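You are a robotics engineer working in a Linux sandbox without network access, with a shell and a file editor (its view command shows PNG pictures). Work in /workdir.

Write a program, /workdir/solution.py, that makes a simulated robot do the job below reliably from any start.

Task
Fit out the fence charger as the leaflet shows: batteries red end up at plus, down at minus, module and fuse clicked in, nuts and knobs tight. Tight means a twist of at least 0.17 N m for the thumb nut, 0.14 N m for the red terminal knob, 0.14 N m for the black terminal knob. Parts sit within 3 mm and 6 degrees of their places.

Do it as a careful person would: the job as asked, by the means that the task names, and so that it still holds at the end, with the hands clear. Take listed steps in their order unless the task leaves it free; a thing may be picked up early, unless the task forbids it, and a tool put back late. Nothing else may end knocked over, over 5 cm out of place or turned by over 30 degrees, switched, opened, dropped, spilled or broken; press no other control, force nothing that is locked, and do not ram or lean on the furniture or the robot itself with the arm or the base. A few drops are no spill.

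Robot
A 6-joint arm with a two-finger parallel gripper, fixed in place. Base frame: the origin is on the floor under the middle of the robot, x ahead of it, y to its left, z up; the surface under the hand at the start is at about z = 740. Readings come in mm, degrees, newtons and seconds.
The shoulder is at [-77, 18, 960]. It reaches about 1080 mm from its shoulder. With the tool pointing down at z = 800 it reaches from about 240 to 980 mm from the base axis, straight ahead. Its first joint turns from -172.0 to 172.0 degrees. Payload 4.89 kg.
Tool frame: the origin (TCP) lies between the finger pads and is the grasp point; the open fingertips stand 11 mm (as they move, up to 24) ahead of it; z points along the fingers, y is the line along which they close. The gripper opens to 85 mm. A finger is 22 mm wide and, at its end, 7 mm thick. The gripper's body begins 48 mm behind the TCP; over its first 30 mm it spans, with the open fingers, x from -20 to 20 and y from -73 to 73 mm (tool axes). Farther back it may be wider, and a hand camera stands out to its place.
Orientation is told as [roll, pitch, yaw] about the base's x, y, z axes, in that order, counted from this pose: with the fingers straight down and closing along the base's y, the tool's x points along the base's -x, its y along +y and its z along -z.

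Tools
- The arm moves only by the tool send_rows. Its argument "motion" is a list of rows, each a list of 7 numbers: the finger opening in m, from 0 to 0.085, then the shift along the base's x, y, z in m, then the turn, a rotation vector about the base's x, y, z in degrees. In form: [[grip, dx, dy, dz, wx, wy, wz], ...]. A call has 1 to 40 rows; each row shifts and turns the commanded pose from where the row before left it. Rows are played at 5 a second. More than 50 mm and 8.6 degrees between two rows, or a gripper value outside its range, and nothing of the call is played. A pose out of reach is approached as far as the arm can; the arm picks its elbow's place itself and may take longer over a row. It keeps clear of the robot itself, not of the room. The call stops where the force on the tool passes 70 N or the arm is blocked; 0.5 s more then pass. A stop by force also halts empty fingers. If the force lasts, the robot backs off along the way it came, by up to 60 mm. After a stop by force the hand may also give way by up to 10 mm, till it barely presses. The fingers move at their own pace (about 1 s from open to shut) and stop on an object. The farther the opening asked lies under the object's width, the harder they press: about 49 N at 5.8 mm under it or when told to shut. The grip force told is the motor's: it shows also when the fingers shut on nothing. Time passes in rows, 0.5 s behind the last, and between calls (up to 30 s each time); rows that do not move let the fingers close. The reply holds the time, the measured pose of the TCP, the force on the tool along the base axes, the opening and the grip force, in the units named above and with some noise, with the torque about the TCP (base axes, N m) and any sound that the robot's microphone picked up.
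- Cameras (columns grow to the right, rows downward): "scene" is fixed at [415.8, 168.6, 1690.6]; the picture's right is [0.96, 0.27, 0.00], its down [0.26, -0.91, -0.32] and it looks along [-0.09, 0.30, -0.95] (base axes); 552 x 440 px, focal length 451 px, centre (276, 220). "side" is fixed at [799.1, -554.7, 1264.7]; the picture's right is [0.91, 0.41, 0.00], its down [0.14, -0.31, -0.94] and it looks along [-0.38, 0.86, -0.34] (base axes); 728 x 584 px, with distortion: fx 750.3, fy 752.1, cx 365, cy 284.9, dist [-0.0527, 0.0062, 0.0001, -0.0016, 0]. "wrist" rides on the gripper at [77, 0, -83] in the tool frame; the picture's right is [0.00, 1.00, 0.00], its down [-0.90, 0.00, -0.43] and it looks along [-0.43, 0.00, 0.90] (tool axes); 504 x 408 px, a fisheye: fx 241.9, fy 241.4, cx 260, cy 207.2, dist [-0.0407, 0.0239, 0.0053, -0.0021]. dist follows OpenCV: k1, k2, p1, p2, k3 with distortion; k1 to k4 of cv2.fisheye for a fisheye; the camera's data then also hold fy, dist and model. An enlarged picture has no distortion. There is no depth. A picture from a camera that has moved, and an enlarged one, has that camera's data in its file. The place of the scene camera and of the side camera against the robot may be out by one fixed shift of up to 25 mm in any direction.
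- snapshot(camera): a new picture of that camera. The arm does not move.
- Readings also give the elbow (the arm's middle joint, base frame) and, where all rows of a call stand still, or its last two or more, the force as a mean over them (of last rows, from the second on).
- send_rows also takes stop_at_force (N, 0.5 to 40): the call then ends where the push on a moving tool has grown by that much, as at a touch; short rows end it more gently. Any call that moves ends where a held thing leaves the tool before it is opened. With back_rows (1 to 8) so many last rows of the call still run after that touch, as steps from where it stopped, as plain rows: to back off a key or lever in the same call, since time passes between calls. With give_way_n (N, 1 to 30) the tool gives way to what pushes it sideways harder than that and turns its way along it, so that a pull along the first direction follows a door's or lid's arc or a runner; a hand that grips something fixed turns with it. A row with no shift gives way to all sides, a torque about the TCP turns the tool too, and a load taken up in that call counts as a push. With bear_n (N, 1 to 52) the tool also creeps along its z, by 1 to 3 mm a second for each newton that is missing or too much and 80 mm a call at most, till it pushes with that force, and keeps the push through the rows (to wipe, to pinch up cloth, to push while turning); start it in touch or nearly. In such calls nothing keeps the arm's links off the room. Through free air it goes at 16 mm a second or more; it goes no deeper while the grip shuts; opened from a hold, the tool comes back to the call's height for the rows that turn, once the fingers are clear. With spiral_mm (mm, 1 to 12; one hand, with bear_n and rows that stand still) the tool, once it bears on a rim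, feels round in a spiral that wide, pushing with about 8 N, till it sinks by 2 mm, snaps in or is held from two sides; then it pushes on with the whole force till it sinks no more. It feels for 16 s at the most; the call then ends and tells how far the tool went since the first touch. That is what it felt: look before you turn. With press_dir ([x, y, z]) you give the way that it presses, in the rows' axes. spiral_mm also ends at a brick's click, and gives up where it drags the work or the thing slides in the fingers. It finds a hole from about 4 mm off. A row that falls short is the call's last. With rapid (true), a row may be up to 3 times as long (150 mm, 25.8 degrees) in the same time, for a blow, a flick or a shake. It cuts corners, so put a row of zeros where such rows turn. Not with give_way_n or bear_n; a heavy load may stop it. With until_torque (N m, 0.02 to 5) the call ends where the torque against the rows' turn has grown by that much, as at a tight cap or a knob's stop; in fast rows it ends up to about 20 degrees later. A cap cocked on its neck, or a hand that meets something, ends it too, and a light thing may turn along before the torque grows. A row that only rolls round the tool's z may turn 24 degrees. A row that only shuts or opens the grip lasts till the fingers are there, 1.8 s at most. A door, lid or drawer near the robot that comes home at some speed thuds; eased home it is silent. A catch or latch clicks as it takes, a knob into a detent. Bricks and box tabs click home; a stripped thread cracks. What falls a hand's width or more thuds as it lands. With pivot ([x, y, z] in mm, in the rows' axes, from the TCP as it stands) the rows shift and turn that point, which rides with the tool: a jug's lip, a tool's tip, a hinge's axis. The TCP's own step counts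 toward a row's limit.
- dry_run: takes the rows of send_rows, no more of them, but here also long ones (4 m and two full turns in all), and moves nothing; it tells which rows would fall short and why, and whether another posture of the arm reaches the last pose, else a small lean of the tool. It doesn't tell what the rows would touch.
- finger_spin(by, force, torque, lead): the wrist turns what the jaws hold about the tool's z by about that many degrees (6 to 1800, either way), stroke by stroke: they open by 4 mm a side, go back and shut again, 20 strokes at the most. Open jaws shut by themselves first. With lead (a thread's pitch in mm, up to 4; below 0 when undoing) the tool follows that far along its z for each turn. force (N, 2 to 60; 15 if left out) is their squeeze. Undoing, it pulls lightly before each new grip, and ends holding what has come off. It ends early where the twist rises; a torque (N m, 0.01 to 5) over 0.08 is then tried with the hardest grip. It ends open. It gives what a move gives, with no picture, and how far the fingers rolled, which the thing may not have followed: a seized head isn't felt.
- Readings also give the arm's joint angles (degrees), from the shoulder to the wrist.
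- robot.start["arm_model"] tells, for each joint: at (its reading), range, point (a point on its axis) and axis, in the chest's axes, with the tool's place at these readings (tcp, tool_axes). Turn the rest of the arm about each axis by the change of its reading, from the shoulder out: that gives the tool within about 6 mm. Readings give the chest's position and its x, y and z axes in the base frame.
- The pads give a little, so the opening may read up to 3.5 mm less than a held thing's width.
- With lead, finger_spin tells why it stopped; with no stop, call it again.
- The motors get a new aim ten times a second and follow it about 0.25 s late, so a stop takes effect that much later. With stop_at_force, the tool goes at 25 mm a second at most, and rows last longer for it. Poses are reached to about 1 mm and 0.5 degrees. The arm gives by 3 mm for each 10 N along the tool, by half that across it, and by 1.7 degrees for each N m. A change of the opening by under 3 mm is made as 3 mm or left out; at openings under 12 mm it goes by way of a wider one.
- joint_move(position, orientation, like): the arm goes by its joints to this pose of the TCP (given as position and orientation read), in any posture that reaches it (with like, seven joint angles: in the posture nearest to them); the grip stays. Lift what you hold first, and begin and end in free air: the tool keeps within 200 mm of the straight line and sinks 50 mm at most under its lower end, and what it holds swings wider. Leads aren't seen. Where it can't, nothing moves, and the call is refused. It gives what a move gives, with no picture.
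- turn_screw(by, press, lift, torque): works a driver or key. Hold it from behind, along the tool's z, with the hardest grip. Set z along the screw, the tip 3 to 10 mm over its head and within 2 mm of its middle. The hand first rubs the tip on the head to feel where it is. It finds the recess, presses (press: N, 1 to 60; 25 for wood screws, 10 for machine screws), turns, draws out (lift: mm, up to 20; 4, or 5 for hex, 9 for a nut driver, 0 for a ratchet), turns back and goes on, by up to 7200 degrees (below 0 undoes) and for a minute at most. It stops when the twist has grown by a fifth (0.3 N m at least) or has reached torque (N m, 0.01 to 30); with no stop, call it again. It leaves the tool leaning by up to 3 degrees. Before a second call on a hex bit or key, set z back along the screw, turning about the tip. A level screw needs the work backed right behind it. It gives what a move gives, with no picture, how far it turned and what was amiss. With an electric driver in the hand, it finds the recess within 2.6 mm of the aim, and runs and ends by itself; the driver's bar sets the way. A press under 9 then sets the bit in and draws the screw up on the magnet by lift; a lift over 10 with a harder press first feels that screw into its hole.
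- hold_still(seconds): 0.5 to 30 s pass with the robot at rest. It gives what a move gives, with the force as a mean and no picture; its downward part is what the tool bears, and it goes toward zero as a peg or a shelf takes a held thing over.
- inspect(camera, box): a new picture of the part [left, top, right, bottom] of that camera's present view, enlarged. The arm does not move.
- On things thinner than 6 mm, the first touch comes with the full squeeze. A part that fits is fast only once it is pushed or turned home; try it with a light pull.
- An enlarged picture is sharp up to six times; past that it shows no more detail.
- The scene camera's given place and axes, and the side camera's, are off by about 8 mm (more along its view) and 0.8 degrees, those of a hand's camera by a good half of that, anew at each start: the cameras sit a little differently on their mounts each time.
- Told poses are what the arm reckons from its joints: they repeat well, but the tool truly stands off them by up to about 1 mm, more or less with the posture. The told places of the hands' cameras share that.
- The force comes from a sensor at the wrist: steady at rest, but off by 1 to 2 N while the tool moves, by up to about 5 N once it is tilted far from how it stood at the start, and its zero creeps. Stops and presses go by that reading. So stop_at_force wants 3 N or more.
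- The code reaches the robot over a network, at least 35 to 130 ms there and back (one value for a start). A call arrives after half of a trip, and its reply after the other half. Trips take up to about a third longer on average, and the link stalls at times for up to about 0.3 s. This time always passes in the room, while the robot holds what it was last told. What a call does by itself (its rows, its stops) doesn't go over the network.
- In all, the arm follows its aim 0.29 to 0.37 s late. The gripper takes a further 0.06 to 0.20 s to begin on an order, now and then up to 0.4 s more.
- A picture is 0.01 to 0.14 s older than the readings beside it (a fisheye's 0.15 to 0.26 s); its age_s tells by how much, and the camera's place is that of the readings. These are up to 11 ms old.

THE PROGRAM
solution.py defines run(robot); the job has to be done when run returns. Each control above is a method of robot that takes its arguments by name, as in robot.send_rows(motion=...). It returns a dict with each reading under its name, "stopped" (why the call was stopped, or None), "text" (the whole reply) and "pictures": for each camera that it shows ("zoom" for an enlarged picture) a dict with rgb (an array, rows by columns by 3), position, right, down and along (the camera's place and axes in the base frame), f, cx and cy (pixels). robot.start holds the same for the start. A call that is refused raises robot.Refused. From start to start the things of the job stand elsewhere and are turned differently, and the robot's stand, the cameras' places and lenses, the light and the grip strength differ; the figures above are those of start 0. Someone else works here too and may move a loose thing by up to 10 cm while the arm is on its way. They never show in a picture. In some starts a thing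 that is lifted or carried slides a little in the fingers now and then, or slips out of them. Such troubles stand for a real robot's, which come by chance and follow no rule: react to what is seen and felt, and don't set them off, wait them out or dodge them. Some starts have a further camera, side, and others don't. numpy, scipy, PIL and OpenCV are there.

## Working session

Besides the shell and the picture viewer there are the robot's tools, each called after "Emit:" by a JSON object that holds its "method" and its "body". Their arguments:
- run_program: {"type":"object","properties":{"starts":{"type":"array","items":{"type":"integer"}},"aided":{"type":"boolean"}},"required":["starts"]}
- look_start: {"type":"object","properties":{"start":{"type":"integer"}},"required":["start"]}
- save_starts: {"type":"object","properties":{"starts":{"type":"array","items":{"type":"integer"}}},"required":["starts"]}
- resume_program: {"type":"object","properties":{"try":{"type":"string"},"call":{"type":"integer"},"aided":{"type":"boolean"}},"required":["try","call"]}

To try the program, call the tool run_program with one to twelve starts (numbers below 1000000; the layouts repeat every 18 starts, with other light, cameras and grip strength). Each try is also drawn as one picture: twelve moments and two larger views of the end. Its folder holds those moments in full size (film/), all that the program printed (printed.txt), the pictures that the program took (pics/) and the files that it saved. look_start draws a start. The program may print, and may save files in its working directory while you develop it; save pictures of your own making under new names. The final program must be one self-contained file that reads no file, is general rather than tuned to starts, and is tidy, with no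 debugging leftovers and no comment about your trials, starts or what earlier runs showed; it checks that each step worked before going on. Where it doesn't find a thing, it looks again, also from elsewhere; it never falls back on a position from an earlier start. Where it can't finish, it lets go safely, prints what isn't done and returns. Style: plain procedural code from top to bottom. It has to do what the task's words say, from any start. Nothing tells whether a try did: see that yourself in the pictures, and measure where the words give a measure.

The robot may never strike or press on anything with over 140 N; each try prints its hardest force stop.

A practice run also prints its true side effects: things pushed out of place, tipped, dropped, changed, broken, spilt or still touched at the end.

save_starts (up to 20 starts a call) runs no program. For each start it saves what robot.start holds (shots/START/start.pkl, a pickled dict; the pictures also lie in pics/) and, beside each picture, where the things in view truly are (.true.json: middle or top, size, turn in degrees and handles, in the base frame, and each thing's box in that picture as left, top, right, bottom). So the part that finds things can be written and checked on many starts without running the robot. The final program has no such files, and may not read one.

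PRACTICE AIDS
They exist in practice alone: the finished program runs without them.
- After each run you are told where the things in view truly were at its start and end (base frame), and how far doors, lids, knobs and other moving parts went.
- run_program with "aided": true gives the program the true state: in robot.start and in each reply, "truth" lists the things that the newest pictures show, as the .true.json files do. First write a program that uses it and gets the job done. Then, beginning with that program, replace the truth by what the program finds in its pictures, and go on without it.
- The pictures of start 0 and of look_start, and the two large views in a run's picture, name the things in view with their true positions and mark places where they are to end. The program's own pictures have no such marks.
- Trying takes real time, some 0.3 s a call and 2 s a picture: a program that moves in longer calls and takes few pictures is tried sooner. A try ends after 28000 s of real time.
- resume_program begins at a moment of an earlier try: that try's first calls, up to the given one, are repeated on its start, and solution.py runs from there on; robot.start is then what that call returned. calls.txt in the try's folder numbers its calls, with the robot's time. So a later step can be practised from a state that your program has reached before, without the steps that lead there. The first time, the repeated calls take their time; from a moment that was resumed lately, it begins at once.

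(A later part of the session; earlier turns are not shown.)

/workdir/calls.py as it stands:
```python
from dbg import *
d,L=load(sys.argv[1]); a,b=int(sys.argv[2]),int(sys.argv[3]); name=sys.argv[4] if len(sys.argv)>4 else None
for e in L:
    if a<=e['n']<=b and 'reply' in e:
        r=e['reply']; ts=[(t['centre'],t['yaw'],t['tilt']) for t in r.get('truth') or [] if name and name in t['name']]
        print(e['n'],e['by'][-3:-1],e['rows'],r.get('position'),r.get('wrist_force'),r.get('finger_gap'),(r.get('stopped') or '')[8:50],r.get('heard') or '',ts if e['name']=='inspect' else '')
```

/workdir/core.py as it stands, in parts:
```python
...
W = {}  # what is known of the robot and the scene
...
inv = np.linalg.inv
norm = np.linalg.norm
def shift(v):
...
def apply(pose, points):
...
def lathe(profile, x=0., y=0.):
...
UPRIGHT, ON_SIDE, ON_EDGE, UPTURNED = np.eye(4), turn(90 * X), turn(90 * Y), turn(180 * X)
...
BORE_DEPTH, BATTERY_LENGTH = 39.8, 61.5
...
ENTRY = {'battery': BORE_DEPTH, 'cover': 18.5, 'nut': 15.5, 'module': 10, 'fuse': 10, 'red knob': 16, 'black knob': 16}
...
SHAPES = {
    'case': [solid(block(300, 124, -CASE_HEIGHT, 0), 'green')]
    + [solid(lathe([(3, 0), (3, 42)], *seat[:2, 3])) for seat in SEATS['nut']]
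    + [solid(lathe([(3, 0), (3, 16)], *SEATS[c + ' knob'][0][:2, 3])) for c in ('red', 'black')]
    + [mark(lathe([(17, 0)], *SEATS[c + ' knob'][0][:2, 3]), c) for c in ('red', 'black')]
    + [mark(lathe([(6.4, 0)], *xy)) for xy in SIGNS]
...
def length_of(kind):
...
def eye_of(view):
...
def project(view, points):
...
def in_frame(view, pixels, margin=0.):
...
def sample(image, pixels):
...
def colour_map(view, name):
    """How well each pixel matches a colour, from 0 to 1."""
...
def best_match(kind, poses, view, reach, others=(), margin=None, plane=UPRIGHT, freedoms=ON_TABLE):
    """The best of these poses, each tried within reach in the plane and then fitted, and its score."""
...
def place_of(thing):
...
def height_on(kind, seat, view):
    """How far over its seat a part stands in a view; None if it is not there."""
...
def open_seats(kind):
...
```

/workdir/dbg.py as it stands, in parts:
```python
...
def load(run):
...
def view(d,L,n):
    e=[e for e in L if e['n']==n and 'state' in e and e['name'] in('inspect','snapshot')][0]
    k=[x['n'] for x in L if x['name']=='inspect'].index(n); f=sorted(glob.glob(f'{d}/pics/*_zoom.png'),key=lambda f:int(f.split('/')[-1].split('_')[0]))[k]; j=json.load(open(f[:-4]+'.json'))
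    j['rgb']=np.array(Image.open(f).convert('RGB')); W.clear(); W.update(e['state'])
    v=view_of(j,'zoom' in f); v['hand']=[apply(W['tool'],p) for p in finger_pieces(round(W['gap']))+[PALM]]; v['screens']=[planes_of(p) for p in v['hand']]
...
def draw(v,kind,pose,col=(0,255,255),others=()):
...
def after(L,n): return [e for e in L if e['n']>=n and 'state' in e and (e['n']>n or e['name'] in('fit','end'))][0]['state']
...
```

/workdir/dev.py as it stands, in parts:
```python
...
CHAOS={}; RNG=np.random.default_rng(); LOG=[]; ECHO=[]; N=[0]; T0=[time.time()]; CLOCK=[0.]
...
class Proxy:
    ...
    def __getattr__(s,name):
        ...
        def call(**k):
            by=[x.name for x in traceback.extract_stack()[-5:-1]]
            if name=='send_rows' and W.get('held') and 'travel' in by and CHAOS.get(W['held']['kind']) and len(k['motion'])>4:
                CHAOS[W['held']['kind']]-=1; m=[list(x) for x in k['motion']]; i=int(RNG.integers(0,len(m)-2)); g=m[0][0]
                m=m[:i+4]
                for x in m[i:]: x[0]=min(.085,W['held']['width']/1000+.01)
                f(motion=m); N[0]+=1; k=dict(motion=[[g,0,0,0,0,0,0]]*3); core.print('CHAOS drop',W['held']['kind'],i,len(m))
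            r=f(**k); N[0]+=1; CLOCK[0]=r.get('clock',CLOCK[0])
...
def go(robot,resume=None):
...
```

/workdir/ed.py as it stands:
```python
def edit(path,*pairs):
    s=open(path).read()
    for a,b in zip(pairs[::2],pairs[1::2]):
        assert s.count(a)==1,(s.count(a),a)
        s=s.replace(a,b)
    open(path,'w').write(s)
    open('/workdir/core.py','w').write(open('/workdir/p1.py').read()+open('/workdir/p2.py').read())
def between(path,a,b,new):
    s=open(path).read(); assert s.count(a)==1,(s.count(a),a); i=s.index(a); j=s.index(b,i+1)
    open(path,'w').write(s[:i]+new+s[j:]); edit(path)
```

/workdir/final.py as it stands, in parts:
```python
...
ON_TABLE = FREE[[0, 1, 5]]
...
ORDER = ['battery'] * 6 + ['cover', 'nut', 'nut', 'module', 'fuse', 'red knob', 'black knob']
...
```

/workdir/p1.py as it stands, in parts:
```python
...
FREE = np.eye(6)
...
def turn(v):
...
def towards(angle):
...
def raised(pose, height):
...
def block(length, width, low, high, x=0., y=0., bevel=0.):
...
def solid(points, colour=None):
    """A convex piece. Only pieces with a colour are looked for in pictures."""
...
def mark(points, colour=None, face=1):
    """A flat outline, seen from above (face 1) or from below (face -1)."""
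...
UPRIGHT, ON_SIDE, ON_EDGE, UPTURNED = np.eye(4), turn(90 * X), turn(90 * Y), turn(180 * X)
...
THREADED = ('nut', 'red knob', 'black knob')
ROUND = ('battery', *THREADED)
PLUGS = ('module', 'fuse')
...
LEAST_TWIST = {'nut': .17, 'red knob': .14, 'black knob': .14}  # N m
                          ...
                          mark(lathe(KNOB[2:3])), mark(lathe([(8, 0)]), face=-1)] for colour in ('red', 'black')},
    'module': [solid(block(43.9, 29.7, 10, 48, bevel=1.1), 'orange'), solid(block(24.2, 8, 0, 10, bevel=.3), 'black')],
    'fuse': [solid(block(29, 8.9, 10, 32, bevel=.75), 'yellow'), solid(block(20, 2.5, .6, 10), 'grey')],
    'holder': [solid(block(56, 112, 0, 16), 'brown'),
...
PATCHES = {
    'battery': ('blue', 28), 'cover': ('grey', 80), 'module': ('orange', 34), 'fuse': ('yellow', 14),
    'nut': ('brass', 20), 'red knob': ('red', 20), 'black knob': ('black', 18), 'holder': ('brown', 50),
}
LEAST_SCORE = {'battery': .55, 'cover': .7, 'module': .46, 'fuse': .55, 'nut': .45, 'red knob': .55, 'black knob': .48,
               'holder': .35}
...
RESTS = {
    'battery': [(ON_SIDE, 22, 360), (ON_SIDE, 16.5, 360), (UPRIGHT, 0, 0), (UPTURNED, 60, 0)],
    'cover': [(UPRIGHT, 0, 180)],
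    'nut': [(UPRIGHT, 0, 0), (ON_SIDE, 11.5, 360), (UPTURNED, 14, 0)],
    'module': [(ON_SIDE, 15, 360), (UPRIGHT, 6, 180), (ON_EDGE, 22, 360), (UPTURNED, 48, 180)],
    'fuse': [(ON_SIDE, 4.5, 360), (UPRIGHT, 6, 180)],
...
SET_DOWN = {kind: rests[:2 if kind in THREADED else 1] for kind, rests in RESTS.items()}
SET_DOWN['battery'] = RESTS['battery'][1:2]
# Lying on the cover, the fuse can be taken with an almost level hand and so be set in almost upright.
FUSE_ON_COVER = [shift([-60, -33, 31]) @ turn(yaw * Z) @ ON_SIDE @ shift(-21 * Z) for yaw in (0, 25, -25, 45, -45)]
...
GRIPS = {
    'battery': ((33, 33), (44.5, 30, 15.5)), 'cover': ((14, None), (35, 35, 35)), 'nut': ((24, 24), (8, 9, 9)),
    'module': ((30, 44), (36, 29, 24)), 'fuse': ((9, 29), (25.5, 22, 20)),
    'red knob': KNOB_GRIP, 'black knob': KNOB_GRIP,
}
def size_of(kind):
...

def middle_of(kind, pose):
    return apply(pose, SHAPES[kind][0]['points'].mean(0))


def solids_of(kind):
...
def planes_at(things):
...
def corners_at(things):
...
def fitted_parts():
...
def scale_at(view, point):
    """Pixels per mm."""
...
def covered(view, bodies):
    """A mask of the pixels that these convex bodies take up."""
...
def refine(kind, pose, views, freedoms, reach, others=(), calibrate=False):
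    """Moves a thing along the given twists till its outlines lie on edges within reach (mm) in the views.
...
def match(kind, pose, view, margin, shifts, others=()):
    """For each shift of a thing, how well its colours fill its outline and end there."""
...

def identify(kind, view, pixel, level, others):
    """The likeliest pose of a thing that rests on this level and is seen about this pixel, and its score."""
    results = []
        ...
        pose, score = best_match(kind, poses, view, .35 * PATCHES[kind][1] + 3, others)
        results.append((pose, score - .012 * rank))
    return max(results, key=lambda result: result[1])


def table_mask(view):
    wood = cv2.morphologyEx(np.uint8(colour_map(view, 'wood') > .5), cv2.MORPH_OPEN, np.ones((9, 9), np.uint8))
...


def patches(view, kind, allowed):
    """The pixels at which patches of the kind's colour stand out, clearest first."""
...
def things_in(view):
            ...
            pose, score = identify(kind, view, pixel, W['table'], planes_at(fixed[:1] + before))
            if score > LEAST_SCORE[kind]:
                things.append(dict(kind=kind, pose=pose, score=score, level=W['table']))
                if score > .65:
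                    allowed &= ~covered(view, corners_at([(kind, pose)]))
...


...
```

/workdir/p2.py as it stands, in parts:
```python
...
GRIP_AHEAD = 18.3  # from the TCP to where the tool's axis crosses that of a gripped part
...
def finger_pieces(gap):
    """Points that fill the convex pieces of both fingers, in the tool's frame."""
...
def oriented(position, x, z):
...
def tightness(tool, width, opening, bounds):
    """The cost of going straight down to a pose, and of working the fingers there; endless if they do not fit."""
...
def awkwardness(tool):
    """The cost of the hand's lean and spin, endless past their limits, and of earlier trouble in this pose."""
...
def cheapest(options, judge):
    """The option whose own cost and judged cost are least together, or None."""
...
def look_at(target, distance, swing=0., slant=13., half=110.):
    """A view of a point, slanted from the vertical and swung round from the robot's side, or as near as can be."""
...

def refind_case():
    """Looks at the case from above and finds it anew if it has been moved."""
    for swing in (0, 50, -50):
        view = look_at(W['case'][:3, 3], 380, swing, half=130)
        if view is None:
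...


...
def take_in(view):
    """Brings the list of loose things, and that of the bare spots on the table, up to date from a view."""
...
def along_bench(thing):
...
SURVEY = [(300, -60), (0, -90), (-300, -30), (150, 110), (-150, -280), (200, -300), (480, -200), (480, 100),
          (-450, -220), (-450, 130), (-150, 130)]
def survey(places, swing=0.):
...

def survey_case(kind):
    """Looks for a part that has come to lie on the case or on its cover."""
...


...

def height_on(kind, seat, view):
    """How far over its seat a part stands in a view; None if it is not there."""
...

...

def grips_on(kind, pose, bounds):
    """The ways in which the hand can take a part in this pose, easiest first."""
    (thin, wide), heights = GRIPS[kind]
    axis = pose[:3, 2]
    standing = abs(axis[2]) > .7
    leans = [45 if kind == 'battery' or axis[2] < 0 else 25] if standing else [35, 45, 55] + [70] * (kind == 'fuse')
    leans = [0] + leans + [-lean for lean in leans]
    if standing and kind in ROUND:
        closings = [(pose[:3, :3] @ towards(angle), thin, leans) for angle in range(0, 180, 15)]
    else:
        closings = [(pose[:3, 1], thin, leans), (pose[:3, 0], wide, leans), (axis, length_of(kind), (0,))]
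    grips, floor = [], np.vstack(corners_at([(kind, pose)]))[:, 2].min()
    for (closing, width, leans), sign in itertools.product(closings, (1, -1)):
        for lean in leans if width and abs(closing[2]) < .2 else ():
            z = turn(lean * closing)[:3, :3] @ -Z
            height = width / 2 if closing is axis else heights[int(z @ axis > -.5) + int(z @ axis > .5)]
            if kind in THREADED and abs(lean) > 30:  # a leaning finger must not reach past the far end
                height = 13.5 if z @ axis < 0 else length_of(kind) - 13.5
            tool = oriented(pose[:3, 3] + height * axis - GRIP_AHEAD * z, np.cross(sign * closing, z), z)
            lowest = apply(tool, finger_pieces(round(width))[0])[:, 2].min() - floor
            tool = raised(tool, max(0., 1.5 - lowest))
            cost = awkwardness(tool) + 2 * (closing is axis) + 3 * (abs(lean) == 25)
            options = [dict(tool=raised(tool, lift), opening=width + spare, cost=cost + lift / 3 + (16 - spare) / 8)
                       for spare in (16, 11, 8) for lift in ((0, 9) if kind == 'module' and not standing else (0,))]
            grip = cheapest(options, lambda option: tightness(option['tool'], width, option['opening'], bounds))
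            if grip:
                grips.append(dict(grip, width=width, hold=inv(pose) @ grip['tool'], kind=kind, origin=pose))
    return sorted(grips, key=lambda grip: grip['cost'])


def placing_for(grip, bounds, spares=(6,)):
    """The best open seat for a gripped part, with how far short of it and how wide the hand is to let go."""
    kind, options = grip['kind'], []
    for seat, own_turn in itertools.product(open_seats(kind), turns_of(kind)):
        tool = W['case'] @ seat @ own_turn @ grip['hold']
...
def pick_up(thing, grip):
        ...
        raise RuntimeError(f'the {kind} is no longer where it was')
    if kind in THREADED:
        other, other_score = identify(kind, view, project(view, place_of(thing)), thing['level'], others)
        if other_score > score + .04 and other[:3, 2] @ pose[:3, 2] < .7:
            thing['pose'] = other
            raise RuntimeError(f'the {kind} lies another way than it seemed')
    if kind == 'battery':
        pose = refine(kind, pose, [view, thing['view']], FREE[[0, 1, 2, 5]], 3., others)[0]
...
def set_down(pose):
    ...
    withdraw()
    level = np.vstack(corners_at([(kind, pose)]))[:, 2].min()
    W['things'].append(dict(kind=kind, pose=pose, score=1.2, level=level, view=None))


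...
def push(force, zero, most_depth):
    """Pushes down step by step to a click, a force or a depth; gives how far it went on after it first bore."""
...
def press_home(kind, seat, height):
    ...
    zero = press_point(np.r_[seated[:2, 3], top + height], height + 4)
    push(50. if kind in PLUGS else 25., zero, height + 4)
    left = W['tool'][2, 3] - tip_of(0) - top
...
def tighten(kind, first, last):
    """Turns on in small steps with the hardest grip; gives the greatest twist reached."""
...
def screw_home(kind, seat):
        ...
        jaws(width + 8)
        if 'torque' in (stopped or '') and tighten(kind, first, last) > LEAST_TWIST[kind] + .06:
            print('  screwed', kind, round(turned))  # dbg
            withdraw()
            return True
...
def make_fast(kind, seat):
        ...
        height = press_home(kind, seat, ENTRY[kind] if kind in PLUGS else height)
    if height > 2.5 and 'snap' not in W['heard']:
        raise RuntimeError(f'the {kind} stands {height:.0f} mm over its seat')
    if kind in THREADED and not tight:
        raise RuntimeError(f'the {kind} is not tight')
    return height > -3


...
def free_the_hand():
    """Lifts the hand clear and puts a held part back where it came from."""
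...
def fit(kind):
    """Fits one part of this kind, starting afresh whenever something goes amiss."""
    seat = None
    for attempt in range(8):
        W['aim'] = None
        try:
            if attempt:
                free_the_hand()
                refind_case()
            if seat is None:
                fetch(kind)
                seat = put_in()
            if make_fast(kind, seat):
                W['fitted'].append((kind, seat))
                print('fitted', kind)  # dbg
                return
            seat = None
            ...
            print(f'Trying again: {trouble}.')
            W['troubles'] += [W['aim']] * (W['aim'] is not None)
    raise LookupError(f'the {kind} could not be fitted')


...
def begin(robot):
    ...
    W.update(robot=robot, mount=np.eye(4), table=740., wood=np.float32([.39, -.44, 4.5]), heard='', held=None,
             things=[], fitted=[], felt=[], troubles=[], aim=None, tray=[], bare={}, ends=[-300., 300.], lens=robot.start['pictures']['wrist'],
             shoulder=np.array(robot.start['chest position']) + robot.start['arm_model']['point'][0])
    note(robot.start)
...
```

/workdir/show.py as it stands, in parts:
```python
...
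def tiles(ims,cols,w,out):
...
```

```bash
cd /workdir; python calls.py 015_start14 71 74; python calls.py 015_start14 153 155;  python calls.py 015_start14 228 230; n=$(grep slipped runs/013_start43/log.txt | cut -d' ' -f1); python calls.py 013_start43 $((n-3)) $n
cat > t61.py <<'EOF'
from dbg import *
import core
base=list(SHAPES['module'])
d,L=load('015_start14'); v=view(d,L,203)
# free fit of the body from the two close views, then label size
t=[t for t in v['truth'] if 'module' in t['name']][0]; print(t)
for run in ('013_start12','013_start16','013_start39'):
    d,L=load(run)
    for e in L:
        if e['name']=='inspect' and e['by'][-2]=='measure_hold' and e['state']['held']['kind']=='module': last=e['n']
    v=view(d,L,last); s=after(L,last); pose=W['tool']@inv(s['held']['hold'] if s['held'] else W['held']['hold'])
    xs=np.arange(-22,22,.25); ys=np.arange(-15,15,.25)
    g=colour_map(v,'grey'); 
    px=sample(g,project(v,apply(pose,np.c_[xs,0*xs+7,0*xs+48]))[None])[0]; py=sample(g,project(v,apply(pose,np.c_[0*ys+12,ys,0*ys+48]))[None])[0]
    print(run,last,xs[px>.5][[0,-1]] if (px>.5).any() else None,ys[py>.5][[0,-1]] if (py>.5).any() else None, sample(v['tones'],project(v,apply(pose,[[0,7,48]]))[None])[0])
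EOF
python t61.py
```

```text
71 ['pick_up', 'jaws'] 3 [198.1, 569.5, 767.6] [0.4, 0.5, 3.0] 24.1   
72 ['fetch', 'pick_up'] 3 [198.0, 569.3, 776.2] [0.1, 0.5, -0.4] 24.1   
73 ['fetch', 'pick_up'] 4 [197.8, 569.5, 824.2] [0.2, 0.7, -0.8] 24.1   
74 ['line_up', 'travel'] 11 [253.9, 619.4, 853.2] [0.4, 0.4, 0.3] 13.0 in row 4: the held thing left the tool; th  
153 ['pick_up', 'jaws'] 3 [530.6, 568.1, 801.7] [0.2, 0.6, 1.0] 43.9   
154 ['fetch', 'pick_up'] 3 [530.6, 568.0, 809.9] [0.1, 0.4, -0.4] 43.9   
155 ['fetch', 'pick_up'] 4 [530.2, 567.7, 857.9] [0.5, 0.7, 0.2] 34.9 in row 4: the held thing left the tool; th  
228 ['pick_up', 'jaws'] 3 [486.4, 543.9, 782.9] [0.6, 0.3, 0.8] 47.9   
229 ['fetch', 'pick_up'] 3 [486.1, 543.9, 791.8] [0.4, 0.3, -0.4] 47.9   
230 ['fetch', 'pick_up'] 4 [486.2, 543.7, 835.0] [0.3, 0.1, 0.0] 39.6 in row 4: the held thing left the tool; th  
473 ['pick_up', 'lower'] 6 [349.7, 526.6, 772.0] [0.1, -0.3, 0.2] 40.9   
474 ['pick_up', 'jaws'] 3 [349.7, 526.6, 772.1] [0.1, -0.2, 0.4] 25.2   
475 ['fetch', 'pick_up'] 7 [350.3, 526.9, 829.1] [-0.3, 0.1, -0.6] 25.2   
476 ['line_up', 'travel'] 6 [410.3, 632.0, 879.3] [-0.1, 0.3, 0.3] 16.0 in row 4: the held thing left the tool; th  
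{'name': 'pulse module', 'centre': [476.0, 546.0, 771.0], 'size': [44.0, 30.0, 48.0], 'yaw': -24.0, 'tilt': 90, 'foot_top_z': [756.0, 786.0]}
013_start12 340 [-18.25  17.25] [-15.   10.5] [[-0.33  0.3   0.63]]
013_start16 319 [-17.75  17.5 ] [-15.    10.75] [[-0.31  0.27  0.66]]
013_start39 330 [-17.25  18.5 ] [-15.   10.5] [[-0.38  0.32  0.72]]
```

```bash
cd /workdir; cat > t62.py <<'EOF'
from dbg import *
import core
def ratio(kind,pose,view):
    facing = apply(inv(pose), eye_of(view)[:3, 3])
    if abs(facing[2])<.7*norm(facing): return None
    end = length_of(kind) * (facing[2] > 0)
    inner, outer = (np.median(sample(view['rgb'], project(view, apply(pose, lathe([(r, end)])))[None]).sum(2)) for r in (1.2, 6.2))
    return inner/outer
out={}; seats={}
for f in sorted(glob.glob('runs/01[35]_start*/log.pkl')):
    d,L=load(f.split('/')[1]); cnt=0
    for e in L:
        if e['name']!='inspect': continue
        if e['by'][-2]=='pick_up' or e['by'][-3] in('confirmed','survey'):
            s=after(L,e['n']); ks=[t for t in s['things'] if 'knob' in t['kind']]
            if not ks or (e['by'][-2]!='pick_up' and cnt>8): continue
            v=view(d,L,e['n']); cnt+=1
            for t in ks:
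                if not in_frame(v,project(v,place_of(t)),25): continue
                p,sc=best_match(t['kind'],[t['pose']],v,4)
                tr=[x for x in v['truth'] or [] if t['kind'].split()[0]+' term' in x['name']]
                r=ratio(t['kind'],p,v)
                if r is not None and tr and sc>.45: out.setdefault((t['kind'],tr[0]['tilt']),[]).append(round(float(r),2))
for k,x in out.items(): print(k,len(x),sorted(x)[:8],sorted(x)[-3:])
# scores of empty and filled seats in overhead views
core.print=lambda *a: seats.setdefault(key,[]).append(a[-1])
for f in sorted(glob.glob('runs/01[35]_start*/log.pkl')):
    d,L=load(f.split('/')[1]); cnt=0
    for e in L:
        if e['name']=='inspect' and e['by'][-3] in('refind_case','run','review_batteries') and cnt<3:
            v=view(d,L,e['n']); cnt+=1
            done=[k for k,s in W['fitted']]
            for kind in ENTRY:
                if kind=='battery' and 'cover' in done: continue
                if kind=='nut' and 'cover' not in done: continue
                for s in open_seats(kind): key=(kind,'empty'); height_on(kind,s,v)
                for k,s in W['fitted']:
                    if k==kind:
                        key=(kind,'full'); height_on(kind,s,v)
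                        if kind=='battery':
                            key=(kind,'wrong'); old=W['fitted']; W['fitted']=[x for x in old if x[1] is not s]; height_on(kind,s@shift(BATTERY_LENGTH*Z)@UPTURNED,v); W['fitted']=old
for k,x in sorted(seats.items()): print(k,len(x),np.percentile(x,[0,10,50,90,100]))
EOF
python t62.py
```

```text
('red knob', 0) 26 [0.98, 0.99, 0.99, 1.0, 1.0, 1.0, 1.0, 1.01] [1.02, 1.02, 1.03]
('black knob', 0) 30 [0.95, 0.98, 0.98, 0.99, 1.0, 1.0, 1.0, 1.0] [1.07, 1.07, 1.09]
('battery', 'empty') 12 [0.07 0.16 0.21 0.25 0.26]
('battery', 'full') 54 [0.11 0.52 0.85 0.95 0.99]
('battery', 'wrong') 54 [0.11 0.18 0.26 0.41 0.5 ]
('black knob', 'empty') 34 [0.   0.   0.46 0.52 0.58]
('black knob', 'full') 5 [0.34 0.39 0.49 0.51 0.51]
('cover', 'empty') 11 [0.   0.12 0.17 0.21 0.28]
('cover', 'full') 28 [0.62 0.81 0.94 0.98 0.99]
('fuse', 'empty') 33 [0.   0.04 0.37 0.42 0.52]
('fuse', 'full') 6 [0.55 0.56 0.71 0.78 0.79]
('module', 'empty') 29 [0.   0.   0.28 0.39 0.52]
('module', 'full') 10 [0.5  0.57 0.6  0.66 0.69]
('nut', 'empty') 29 [0. 0. 0. 0. 0.]
('nut', 'full') 27 [0.68 0.69 0.77 0.87 0.89]
('red knob', 'empty') 33 [0.   0.   0.39 0.42 0.56]
('red knob', 'full') 6 [0.62 0.62 0.68 0.71 0.72]
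```

```bash
cd /workdir; cat > e2.py <<'EOF'
from ed import *
edit('p1.py',
"""    'module': [solid(block(43.9, 29.7, 10, 48, bevel=1.1), 'orange'), solid(block(24.2, 8, 0, 10, bevel=.3), 'black')],
""","""    'module': [solid(block(43.9, 29.7, 10, 48, bevel=1.1), 'orange'), solid(block(24.2, 8, 0, 10, bevel=.3), 'black'),
               mark(block(35.8, 21.6, 48, 48), 'grey')],
""",
"""SET_DOWN['battery'] = RESTS['battery'][1:2]
""","""SET_DOWN.update(battery=RESTS['battery'][1:2], module=RESTS['module'][::2])
""",
"""def middle_of(kind, pose):
    return apply(pose, SHAPES[kind][0]['points'].mean(0))
""","""def middle_of(kind, pose):
    body = SHAPES[kind][0]['points']
    return apply(pose, (body.min(0) + body.max(0)) / 2)
""",
"""def identify(kind, view, pixel, level, others):
""","""def right_way_up(kind, pose, view):
    \"\"\"False if a knob shows a hole in what should be its top, or none in what should be its bottom.\"\"\"
    eye = apply(inv(pose), eye_of(view)[:3, 3])
    if 'knob' not in kind or abs(eye[2]) < .7 * norm(eye):
        return True
    rings = apply(pose, [lathe([(radius, length_of(kind) * (eye[2] > 0))]) for radius in (1.2, 6.2)])
    inner, outer = np.median(sample(view['rgb'], project(view, rings)).sum(2), axis=1)
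    return (inner < .6 * outer) == (eye[2] < 0)


def identify(kind, view, pixel, level, others):
""",
"""        results.append((pose, score - .012 * rank))
    return max(results, key=lambda result: result[1])
""","""        results.append((pose, score - .012 * rank - .15 * (not right_way_up(kind, pose, view))))
    return max(results, key=lambda result: result[1])


def fit_freely(kind, guess, views, others):
    \"\"\"The pose in which a thing near the guessed one, lying any way up, best explains the views, and its score.\"\"\"
    place, margin = middle_of(kind, guess), np.clip(size_of(kind) / 14, 2.5, 7)
    cube = np.array(list(itertools.product(range(-10, 11), repeat=3)))
    votes = 1.
    for view in views:
        likeness = colour_map(view, PATCHES[kind][0])
        likeness = cv2.GaussianBlur(likeness, (0, 0), PATCHES[kind][1] * scale_at(view, place) / 4)
        votes = votes * sample(likeness, project(view, place + 3 * cube[None]))[0]
    middle = place + 3 * cube[votes.argmax()]
    poses = [shift(middle) @ turn(v) @ shift(-middle_of(kind, UPRIGHT))
             for v in Rotation.random(300 if kind in ROUND else 900, 0).as_rotvec(degrees=True)]
    poses += [raised(guess, height) for height in range(0, 30, 4)]
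    shifts = margin * cube[abs(cube).max(1) < 2]
    scores = np.array([sum(match(kind, pose, view, margin, shifts, others) for view in views) for pose in poses])
    results = []
    for i in np.argsort(-scores.max(1))[:14]:
        pose = shift(shifts[scores[i].argmax()]) @ poses[i]
        for reach in (1.6 * margin, 2.5):
            pose, support = refine(kind, pose, views, FREE, reach, others)
        colours = np.mean([match(kind, pose, view, 1.8, np.zeros((1, 3)), others) for view in views])
        doubts = np.mean([not right_way_up(kind, pose, view) for view in views])
        results.append((pose, np.sqrt(support * colours) - .25 * doubts))
    return max(results, key=lambda result: result[1])
""",
"""            if score > LEAST_SCORE[kind]:
                things.append(dict(kind=kind, pose=pose, score=score, level=W['table']))
""","""            if score > LEAST_SCORE[kind] - .15 * (kind == W['astray']):
                things.append(dict(kind=kind, pose=pose, score=score))
""")
between('p2.py','def survey_case(kind):','def height_on(','''def survey_case(kind, view):
    """Lists any part of this kind that has come to lie on the case or on its cover."""
    tops = [(W['case'], block(300, 124, 0, 10), fitted_parts())]
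    for name, pose in fitted_parts():
        if name == 'cover':
            tops.append((raised(pose, 26.5), block(172, 92, 0, 10), [p for p in fitted_parts() if p[0] != 'cover']))
    for pose, top, parts in tops:
        allowed = covered(view, [apply(pose, top)]) & ~covered(view, view['hand'] + corners_at(parts))
        for pixel in patches(view, kind, allowed):
            rest, score = identify(kind, view, pixel, pose[2, 3], planes_at(parts))
            known = any(t['kind'] == kind and norm(place_of(t) - middle_of(kind, rest)) < 20 for t in W['things'])
            if score > LEAST_SCORE[kind] - .1 and not known:
                W['things'].append(dict(kind=kind, pose=rest, score=score, view=view))


def examine(thing):
    """Measures a part from three sides, since it may lie on or lean against something. None if it is not there."""
    kind, place = thing['kind'], place_of(thing)
    views = [look_at(place, 230, *side, 50 + size_of(kind) / 2) for side in ((-80, 30), (80, 30), (0, 18))]
    views = [view for view in views if view]
    if len(views) < 2:
        return thing
    apart = [(t['kind'], t['pose']) for t in W['things'] if t['kind'] == 'holder' or norm(place_of(t) - place) > 40]
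    pose, score = fit_freely(kind, thing['pose'], views, planes_at([('case', W['case'])] + fitted_parts() + apart))
    print('  examined', kind, middle_of(kind, pose).round(1), pose[2, :3].round(2), round(score, 2), 'was', place.round(1), thing['pose'][2, :3].round(2), round(thing['score'], 2))  # dbg
    place = middle_of(kind, pose)
    if score < LEAST_SCORE[kind] or any(norm(middle_of(*part) - place) < 12 for part in fitted_parts()):
        return None
    if kind in ROUND:
        pose = oriented(pose[:3, 3], np.cross(pose[:3, 2], Z), pose[:3, 2])
    W['things'] = [t for t in W['things'] if t is not thing and (t['kind'] == 'holder' or norm(place_of(t) - place) > 18)]
    W['things'].append(dict(kind=kind, pose=pose, score=score, view=views[0]))
    return W['things'][-1]


def confirmed(kind, swing, dismissed):
    """The handiest known part of this kind that a closer look still shows, or None."""
    def merit(thing):
        place = place_of(thing)
        outside = not W['ends'][0] - 60 < along_bench(thing) < W['ends'][1] + 60
        on_case = place[2] > W['case'][2, 3]
        troubles = sum(norm(place - other[:3, 3]) < 35 for other in W['troubles'])
        return thing['score'] + .3 * on_case - .3 * outside - .15 * troubles - norm(place - W['shoulder']) / 2e3

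    for _ in range(6):
        guesses = [t for t in W['things'] if t['kind'] == kind and all(norm(place_of(t) - d) > 15 for d in dismissed)]
        if not guesses:
            break
        guess = max(guesses, key=merit)
        view = look_at(place_of(guess), 290, swing)
        if view:
            take_in(view)
        seen = [t for t in W['things'] if t['kind'] == kind and view and t['view'] is view
                and norm(place_of(t) - place_of(guess)) < 60]
        nearest = thing = min(seen, key=lambda t: norm(place_of(t) - place_of(guess)), default=None)
        if kind == W['astray'] or (thing and thing['score'] < LEAST_SCORE[kind] + .1):
            thing = examine(thing or guess)
        if thing:
            W['ends'] = [min(W['ends'][0], along_bench(thing)), max(W['ends'][1], along_bench(thing))]
            return thing
        dismissed.append(place_of(guess))
        W['things'] = [t for t in W['things'] if t is not guess and t is not nearest]
    return None


def find(kind):
    """A loose part of this kind. If none is known, the table and the case are searched, from two sides."""
    for swing in ((0, 40, -40)[len(W['troubles']) % 3], 55):
        dismissed = []
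        for place in ['known'] + SURVEY[:3] + ['case'] + SURVEY[3:]:
            if place == 'case':
                W['astray'] = kind
                survey_case(kind, refind_case(swing))
            elif place != 'known':
                survey([place], swing)
            thing = confirmed(kind, swing, dismissed)
            if thing:
                return thing
    raise LookupError(f'no loose {kind} is to be seen')


''')
edit('p2.py',
"""def refind_case():
    \"\"\"Looks at the case from above and finds it anew if it has been moved.\"\"\"
    for swing in (0, 50, -50):
""","""def refind_case(first_swing=0):
    \"\"\"Looks at the case from above and finds it anew if it has been moved; gives the view.\"\"\"
    for swing in (first_swing, 80, -60):
""")
between('p2.py','def grips_on(','def placing_for(','''def grips_on(kind, pose, bounds):
    """The ways in which the hand can take a part in this pose, easiest first."""
    (thin, wide), heights = GRIPS[kind]
    axis, corners = pose[:3, 2], np.vstack(corners_at([(kind, pose)]))
    standing = abs(axis[2]) > .7
    leans = [45 if kind == 'battery' or axis[2] < 0 else 25] if standing else [35, 45, 55] + [70] * (kind == 'fuse')
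    leans = [0] + leans + [-lean for lean in leans]
    if standing and kind in ROUND:
        closings = [(pose[:3, :3] @ towards(angle), thin, leans) for angle in range(0, 180, 15)]
    else:
        closings = [(pose[:3, 1], thin, leans), (pose[:3, 0], wide, leans), (axis, length_of(kind), (0, 30, -30))]
    grips = []
    for (closing, width, leans), sign in itertools.product(closings, (1, -1)):
        for lean in leans if width and abs(closing[2]) < .4 else ():
            up = (Z - closing[2] * closing) / norm(closing[:2])
            z = turn(lean * closing)[:3, :3] @ -up
            height = width / 2 if closing is axis else heights[int(z @ axis > -.5) + int(z @ axis > .5)]
            if kind in THREADED and abs(lean) > 30:  # a leaning finger must not reach past the far end
                height = 13.5 if z @ axis < 0 else length_of(kind) - 13.5
            tool = oriented(pose[:3, 3] + height * axis - GRIP_AHEAD * z, np.cross(sign * closing, z), z)
            lowest = (apply(tool, finger_pieces(round(width))[0]) @ up).min()
            least_lift = max(0., (corners @ up).min() + 1.5 - lowest)
            lifts = [lift for lift in (0, 4, 9) if lift == 0 or lowest + least_lift + lift + 9 < (corners @ up).max()]
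            cost = awkwardness(tool) + 2 * (closing is axis) + 3 * (0 < abs(lean) < 35) + 10 * abs(closing[2])
            options = [dict(tool=shift((least_lift + lift) * up + aside * np.cross(closing, up)) @ tool,
                            opening=width + spare, cost=cost + lift / 2 + abs(aside) + (16 - spare) / 8 + 4 * (spare < 8))
                       for spare in (16, 11, 8, 5) for lift in lifts for aside in (0, 6, -6)]
            grip = cheapest(options, lambda option: tightness(option['tool'], width, option['opening'], bounds))
            if grip:
                grips.append(dict(grip, width=width, hold=inv(pose) @ grip['tool'], kind=kind, origin=pose))
    return sorted(grips, key=lambda grip: grip['cost'])


''')
edit('p2.py',
"""    if kind in THREADED:
        other, other_score = identify(kind, view, project(view, place_of(thing)), thing['level'], others)
        if other_score > score + .04 and other[:3, 2] @ pose[:3, 2] < .7:
            thing['pose'] = other
            raise RuntimeError(f'the {kind} lies another way than it seemed')
""","""    if not right_way_up(kind, pose, view) and kind != W['astray']:
        raise RuntimeError(f'the {kind} lies another way than it seemed')
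""",
"""    level = np.vstack(corners_at([(kind, pose)]))[:, 2].min()
    W['things'].append(dict(kind=kind, pose=pose, score=1.2, level=level, view=None))
""","""    W['things'].append(dict(kind=kind, pose=pose, score=1.2, view=None))
""",
"push(50. if kind in PLUGS else 25., zero, height + 4)","push(25. if kind == 'cover' else 50., zero, height + 4)",
"""    if height > 2.5 and 'snap' not in W['heard']:
        raise RuntimeError(f'the {kind} stands {height:.0f} mm over its seat')
    if kind in THREADED and not tight:
        raise RuntimeError(f'the {kind} is not tight')
    return height > -3
""","""    if kind in THREADED and (height > 2.5 or not tight):
        raise RuntimeError(f'the {kind} is not screwed home')
    return -3 < height <= 2.5 or (kind in PLUGS and 'snap' in W['heard'])
""",
"""    seat = None
    for attempt in range(8):
        W['aim'] = None
        try:
            if attempt:
                free_the_hand()
                refind_case()
""","""    seat = None
    if W['astray'] != kind:
        W['astray'] = None
    for attempt in range(14):
        W['aim'] = None
        try:
            if attempt:
                free_the_hand()
                view = refind_case()
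                if seat is None and kind == 'battery':  # it may have dropped right into a bore
                    seat = next((s for s in open_seats(kind) if height_on(kind, s, view) is not None), None)
                if seat is None:
                    survey_case(kind, view)
""",
"""            W['troubles'] += [W['aim']] * (W['aim'] is not None)
""","""            W['troubles'] += [W['aim']] * (W['aim'] is not None)
            W['astray'] = kind
""",
"""             things=[], fitted=[], felt=[], troubles=[], aim=None, tray=[], bare={}, ends=[-300., 300.], lens=robot.start['pictures']['wrist'],
""","""             things=[], fitted=[], felt=[], troubles=[], aim=None, astray=None, tray=[], bare={}, ends=[-300., 300.],
             lens=robot.start['pictures']['wrist'],
""",
"""        if 'torque' in (stopped or '') and tighten(kind, first, last) > LEAST_TWIST[kind] + .06:
            print('  screwed', kind, round(turned))  # dbg
""","""        twist = tighten(kind, first, last) if 'torque' in (stopped or '') else 0.
        if twist > LEAST_TWIST[kind] + .06:
            print('  screwed', kind, round(turned))  # dbg
            print(f'The {kind} is tightened to {twist:.2f} N m.')
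""")
s=open('dbg.py').read().replace("W.update(e['state'])","W.update(e['state']); W.setdefault('astray',None)"); open('dbg.py','w').write(s)
EOF
python e2.py; grep -n "'level'\|middle_of" p1.py p2.py | cut -c1-150
cat > t63.py <<'EOF'
from dbg import *
import time
d,L=load('015_start14')
for ns in ((194,196,201),(201,203,210),(237,239,244),(244,246)):
    vs=[view(d,L,n) for n in ns]
    v=vs[0]; s=after(L,ns[0]); g=[t for t in s['things'] if t['kind']=='module'][0]
    t0=time.time(); pose,sc=fit_freely('module',g['pose'],vs,planes_at([('case',W['case'])]+[(t['kind'],t['pose']) for t in W['things'] if t['kind']=='holder']))
    print(ns,apply(pose,24*Z),pose[:3,2],sc,round(time.time()-t0,1),[t for t in v['truth'] if 'module' in t['name']])
d,L=load('015_start5'); vs=[view(d,L,n) for n in (163,165)]; g=[t for t in after(L,163)['things'] if t['kind']=='module'][0]
pose,sc=fit_freely('module',g['pose'],vs,planes_at([('case',W['case'])])); print(apply(pose,24*Z),pose[:3,2],g['pose'][:3,2],sc,[t for t in vs[0]['truth'] if 'module' in t['name']])
d,L=load('015_start7'); vs=[view(d,L,n) for n in (405,407)]; g=[t for t in after(L,405)['things'] if t['kind']=='black knob'][0]
pose,sc=fit_freely('black knob',g['pose'],vs,planes_at([('case',W['case'])])); print(apply(pose,11*Z),pose[:3,2],g['pose'][:3,2],sc,[t for t in vs[0]['truth'] if 'black' in t['name']])
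print(identify('black knob',vs[0],project(vs[0],place_of(g)),W['table'],[]))
EOF
python t63.py
```

```text
p1.py:219:def middle_of(kind, pose):
p1.py:459:        middle = middle_of(kind, rest)
p1.py:469:    place, margin = middle_of(kind, guess), np.clip(size_of(kind) / 14, 2.5, 7)
p1.py:477:    poses = [shift(middle) @ turn(v) @ shift(-middle_of(kind, UPRIGHT))
p2.py:444:    return middle_of(thing['kind'], thing['pose'])
p2.py:515:            known = any(t['kind'] == kind and norm(place_of(t) - middle_of(kind, rest)) < 20 for t in W['things'])
p2.py:529:    print('  examined', kind, middle_of(kind, pose).round(1), pose[2, :3].round(2), round(score, 2), 'was', place.round(1), thing['pose'][2,
p2.py:530:    place = middle_of(kind, pose)
p2.py:531:    if score < LEAST_SCORE[kind] or any(norm(middle_of(*part) - place) < 12 for part in fitted_parts()):
p2.py:678:            yield shift(spot + height * Z - middle_of(kind, rest) * [1, 1, 0]) @ rest
p2.py:774:        slide, tilt = middle_of(kind, pose) - middle_of(kind, expected), twist_between(expected, pose)[3:]
(194, 196, 201) [474.52 548.03 772.05] [-0.42 -0.91  0.01] 0.7911498964251885 5.8 [{'name': 'pulse module', 'centre': [476.0, 546.0, 771.0], 'size': [44.0, 30.0, 48.0], 'yaw': -24.0, 'tilt': 90, 'foot_top_z': [756.0, 786.0]}]
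(201, 203, 210) [467.86 550.37 779.88] [-0.43 -0.9  -0.04] 0.514857019257476 6.0 [{'name': 'pulse module', 'centre': [476.0, 546.0, 771.0], 'size': [44.0, 30.0, 48.0], 'yaw': -24.0, 'tilt': 90, 'foot_top_z': [756.0, 786.0]}]
(237, 239, 244) [454.57 567.38 763.64] [-0.72 -0.69  0.  ] 0.6544735792263889 5.7 [{'name': 'pulse module', 'centre': [456.0, 566.0, 763.0], 'size': [44.0, 30.0, 48.0], 'yaw': -46.0, 'tilt': 90, 'foot_top_z': [740.0, 785.0]}]
(244, 246) [456.28 567.71 762.45] [-0.72 -0.69  0.01] 0.797509274977914 3.9 [{'name': 'pulse module', 'centre': [456.0, 566.0, 763.0], 'size': [44.0, 30.0, 48.0], 'yaw': -46.0, 'tilt': 90, 'foot_top_z': [740.0, 785.0]}]
[454.88 385.25 761.07] [ 0.82 -0.57 -0.  ] [-0.82  0.57  0.  ] 0.7846610314069832 [{'name': 'pulse module', 'centre': [455.0, 385.0, 762.0], 'size': [44.0, 30.0, 48.0], 'yaw': 145.0, 'tilt': 90, 'foot_top_z': [740.0, 784.0]}]
[439.23 422.37 749.79] [0.34 0.17 0.92] [0. 0. 1.] 0.561428812886962 [{'name': 'black terminal knob', 'centre': [439.0, 423.0, 751.0], 'size': [25.0, 25.0, 22.0], 'yaw': 174.0, 'tilt': 180, 'foot_top_z': [740.0, 762.0]}]
(array([[  1.  ,   0.01,   0.  , 439.04],
       [  0.01,  -1.  ,  -0.  , 421.77],
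       [  0.  ,   0.  ,  -1.  , 762.24],
       [  0.  ,   0.  ,   0.  ,   1.  ]]), np.float64(0.7366731605328218))
```

```bash
cd /workdir; cat > e3.py <<'EOF'
from ed import *
between('p1.py',"    poses = [shift(middle) @ turn(v) @ shift(-middle_of(kind, UPRIGHT))","def table_mask(","""    tumbled = [turn(v) for v in Rotation.random(250 if kind in ROUND else 800, 0).as_rotvec(degrees=True)]
    resting = [[turn(yaw * Z) @ rest for yaw in range(0, max(period, 1), 12)] for rest, _, period in RESTS[kind]]
    groups = [[shift(middle) @ orientation @ shift(-middle_of(kind, UPRIGHT)) for orientation in orientations]
              for orientations in [tumbled] + resting] + [[raised(guess, height) for height in range(0, 30, 4)]]
    shifts = margin * cube[abs(cube).max(1) < 2]
    results = []
    for poses in groups:
        scores = np.array([sum(match(kind, pose, view, margin, shifts, others) for view in views) for pose in poses])
        for i in np.argsort(-scores.max(1))[:10 if poses is groups[0] else 2]:
            pose = shift(shifts[scores[i].argmax()]) @ poses[i]
            for reach in (1.6 * margin, 2.5):
                pose, support = refine(kind, pose, views, FREE, reach, others)
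            colours = np.mean([match(kind, pose, view, 1.8, np.zeros((1, 3)), others) for view in views])
            doubts = np.mean([not right_way_up(kind, pose, view) for view in views])
            results.append((pose, np.sqrt(support * colours) - .25 * doubts))
    return max(results, key=lambda result: result[1])


""")
s=open('dev.py').read()
s=s.replace("""            if name=='send_rows' and W.get('held') and 'travel' in by and CHAOS.get(W['held']['kind']) and len(k['motion'])>4:
                CHAOS[W['held']['kind']]-=1; m=[list(x) for x in k['motion']]; i=int(RNG.integers(0,len(m)-2)); g=m[0][0]
                m=m[:i+4]
""","""            if name=='send_rows' and W.get('held') and CHAOS.get(W['held']['kind']) and (('travel' in by and len(k['motion'])>4) or (by[-2]=='pick_up' and len(k['motion'])==4 and RNG.random()<.4)):
                CHAOS[W['held']['kind']]-=1; m=[list(x) for x in k['motion']]; i=int(RNG.integers(0,min(len(m)-2,5))); g=m[0][0]
                m=m[:i+4]
""")
open('dev.py','w').write(s)
EOF
python e3.py; python t63.py | cut -c1-120; cat > solution.py <<'EOF'
import sys; sys.path.insert(0,'/workdir')
import dev, core
def run(robot):
    core.ORDER[:]=['battery','battery','battery','module','fuse','red knob','black knob']
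    dev.CHAOS.update({'battery':3,'module':2,'fuse':2,'red knob':1,'black knob':1})
    dev.go(robot)
EOF
```

```text
(194, 196, 201) [474.52 548.03 772.05] [-0.42 -0.91  0.01] 0.7911357705016497 6.9 [{'name': 'pulse module', 'centre': [4
(201, 203, 210) [467.86 550.37 779.88] [-0.43 -0.9  -0.04] 0.514857019257476 6.8 [{'name': 'pulse module', 'centre': [47
(237, 239, 244) [454.57 567.38 763.64] [-0.72 -0.69  0.  ] 0.6544735792263889 6.5 [{'name': 'pulse module', 'centre': [4
(244, 246) [456.28 567.71 762.45] [-0.72 -0.69  0.01] 0.797509274977914 4.4 [{'name': 'pulse module', 'centre': [456.0, 
[454.88 385.25 761.07] [ 0.82 -0.57 -0.  ] [-0.82  0.57  0.  ] 0.7846610314069832 [{'name': 'pulse module', 'centre': [4
[439.51 422.52 749.29] [0.33 0.18 0.93] [0. 0. 1.] 0.5487473357623606 [{'name': 'black terminal knob', 'centre': [439.0,
(array([[  1.  ,   0.01,   0.  , 439.04],
       [  0.01,  -1.  ,  -0.  , 421.77],
       [  0.  ,   0.  ,  -1.  , 762.24],
       [  0.  ,   0.  ,   0.  ,   1.  ]]), np.float64(0.7366731605328218))
```

```bash
cd /workdir; cat > t64.py <<'EOF'
from dbg import *
d,L=load('015_start7'); vs=[view(d,L,n) for n in (405,407)]; g=[t for t in after(L,405)['things'] if t['kind']=='black knob'][0]
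kind='black knob'
p,sc=identify(kind,vs[0],project(vs[0],place_of(g)),W['table'],[])
for fr in (ON_TABLE,FREE):
    q=p
    for reach in (4,2.5): q,sup=refine(kind,q,vs,fr,reach)
    print(apply(q,11*Z),q[:3,2],sup,[match(kind,q,v,1.8,np.zeros((1,3))) for v in vs],[right_way_up(kind,q,v) for v in vs])
    for v in vs: draw(v,kind,q,(0,255,255) if fr is FREE else (255,0,255))
place=place_of(g); cube = np.array(list(itertools.product(range(-10, 11), repeat=3))); votes=1
for v in vs:
    likeness = cv2.GaussianBlur(colour_map(v, PATCHES[kind][0]), (0, 0), PATCHES[kind][1] * scale_at(v, place) / 4)
    votes = votes * sample(likeness, project(v, place + 3 * cube[None]))[0]
print(place+3*cube[votes.argmax()],middle_of(kind,p))
tiles([(vs[1]['im'],'a'),(np.dstack([np.uint8(255*colour_map(vs[1],'black'))]*3),'b')],2,600,'v/a.png')
EOF
python t64.py
```

```text
[439.53 422.42 751.24] [ 0. -0. -1.] 0.7172774869109948 [array([0.73]), array([0.69])] [np.True_, np.True_]
[439.51 422.42 751.35] [ 0.  0. -1.] 0.7068062827225131 [array([0.73]), array([0.69])] [np.True_, np.True_]
[429.53 421.88 777.49] [439.04 421.77 748.99]
```

View /workdir/v/a.png

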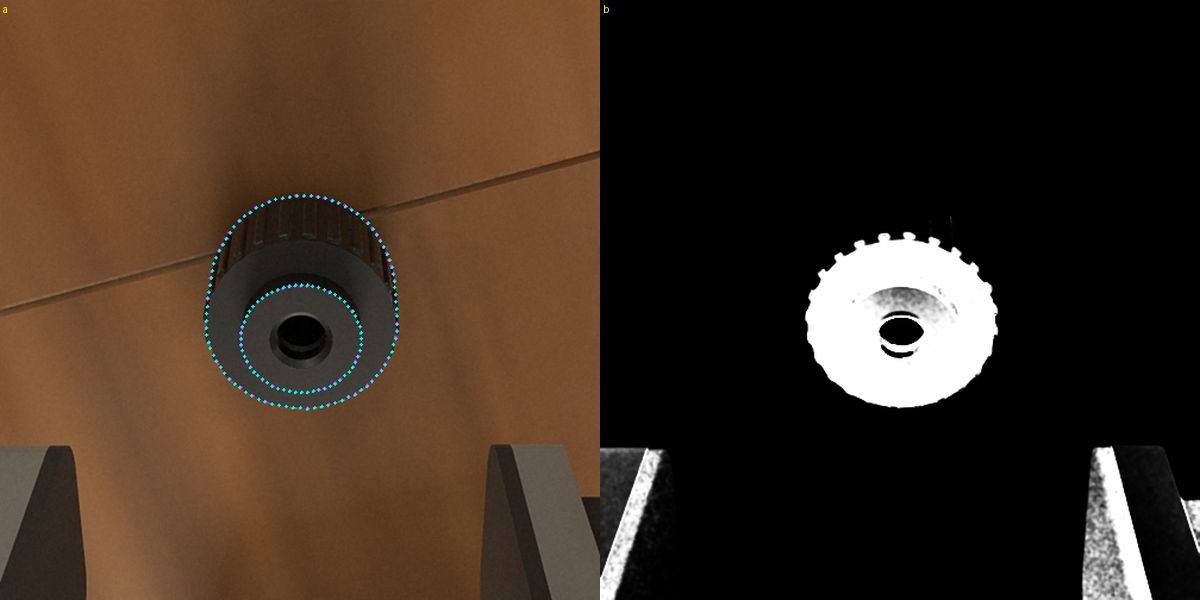

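```bash
cd /workdir; cat > e4.py <<'EOF'
from ed import *
edit('p1.py',"""              for orientations in [tumbled] + resting] + [[raised(guess, height) for height in range(0, 30, 4)]]
    shifts = margin * cube[abs(cube).max(1) < 2]
""","""              for orientations in [tumbled] + resting]
    level = np.vstack(corners_at([(kind, guess)]))[:, 2].min()
    for pose in [guess] + [identify(kind, view, project(view, place), level, others)[0] for view in views]:
        groups.append([raised(pose, height) for height in range(0, 30, 4)])
    shifts = margin * cube[(abs(cube) < [2, 2, 3]).all(1)]
""")
EOF
python e4.py; python t63.py | cut -c1-100 | head -6
```

```text
(194, 196, 201) [474.52 548.03 772.05] [-0.42 -0.91  0.01] 0.7923263522463692 8.1 [{'name': 'pulse m
(201, 203, 210) [474.27 547.62 772.44] [-0.43 -0.9   0.  ] 0.6951406868326153 8.7 [{'name': 'pulse m
(237, 239, 244) [454.57 567.38 763.64] [-0.72 -0.69  0.  ] 0.6544735792263889 8.4 [{'name': 'pulse m
(244, 246) [456.28 567.71 762.45] [-0.72 -0.69  0.01] 0.7995923332688969 5.9 [{'name': 'pulse module
[454.88 385.25 761.07] [ 0.82 -0.57 -0.  ] [-0.82  0.57  0.  ] 0.78466161621622 [{'name': 'pulse mod
[439.9  422.4  752.82] [-0.69  0.63  0.35] [0. 0. 1.] 0.5479015715461927 [{'name': 'black terminal k
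```

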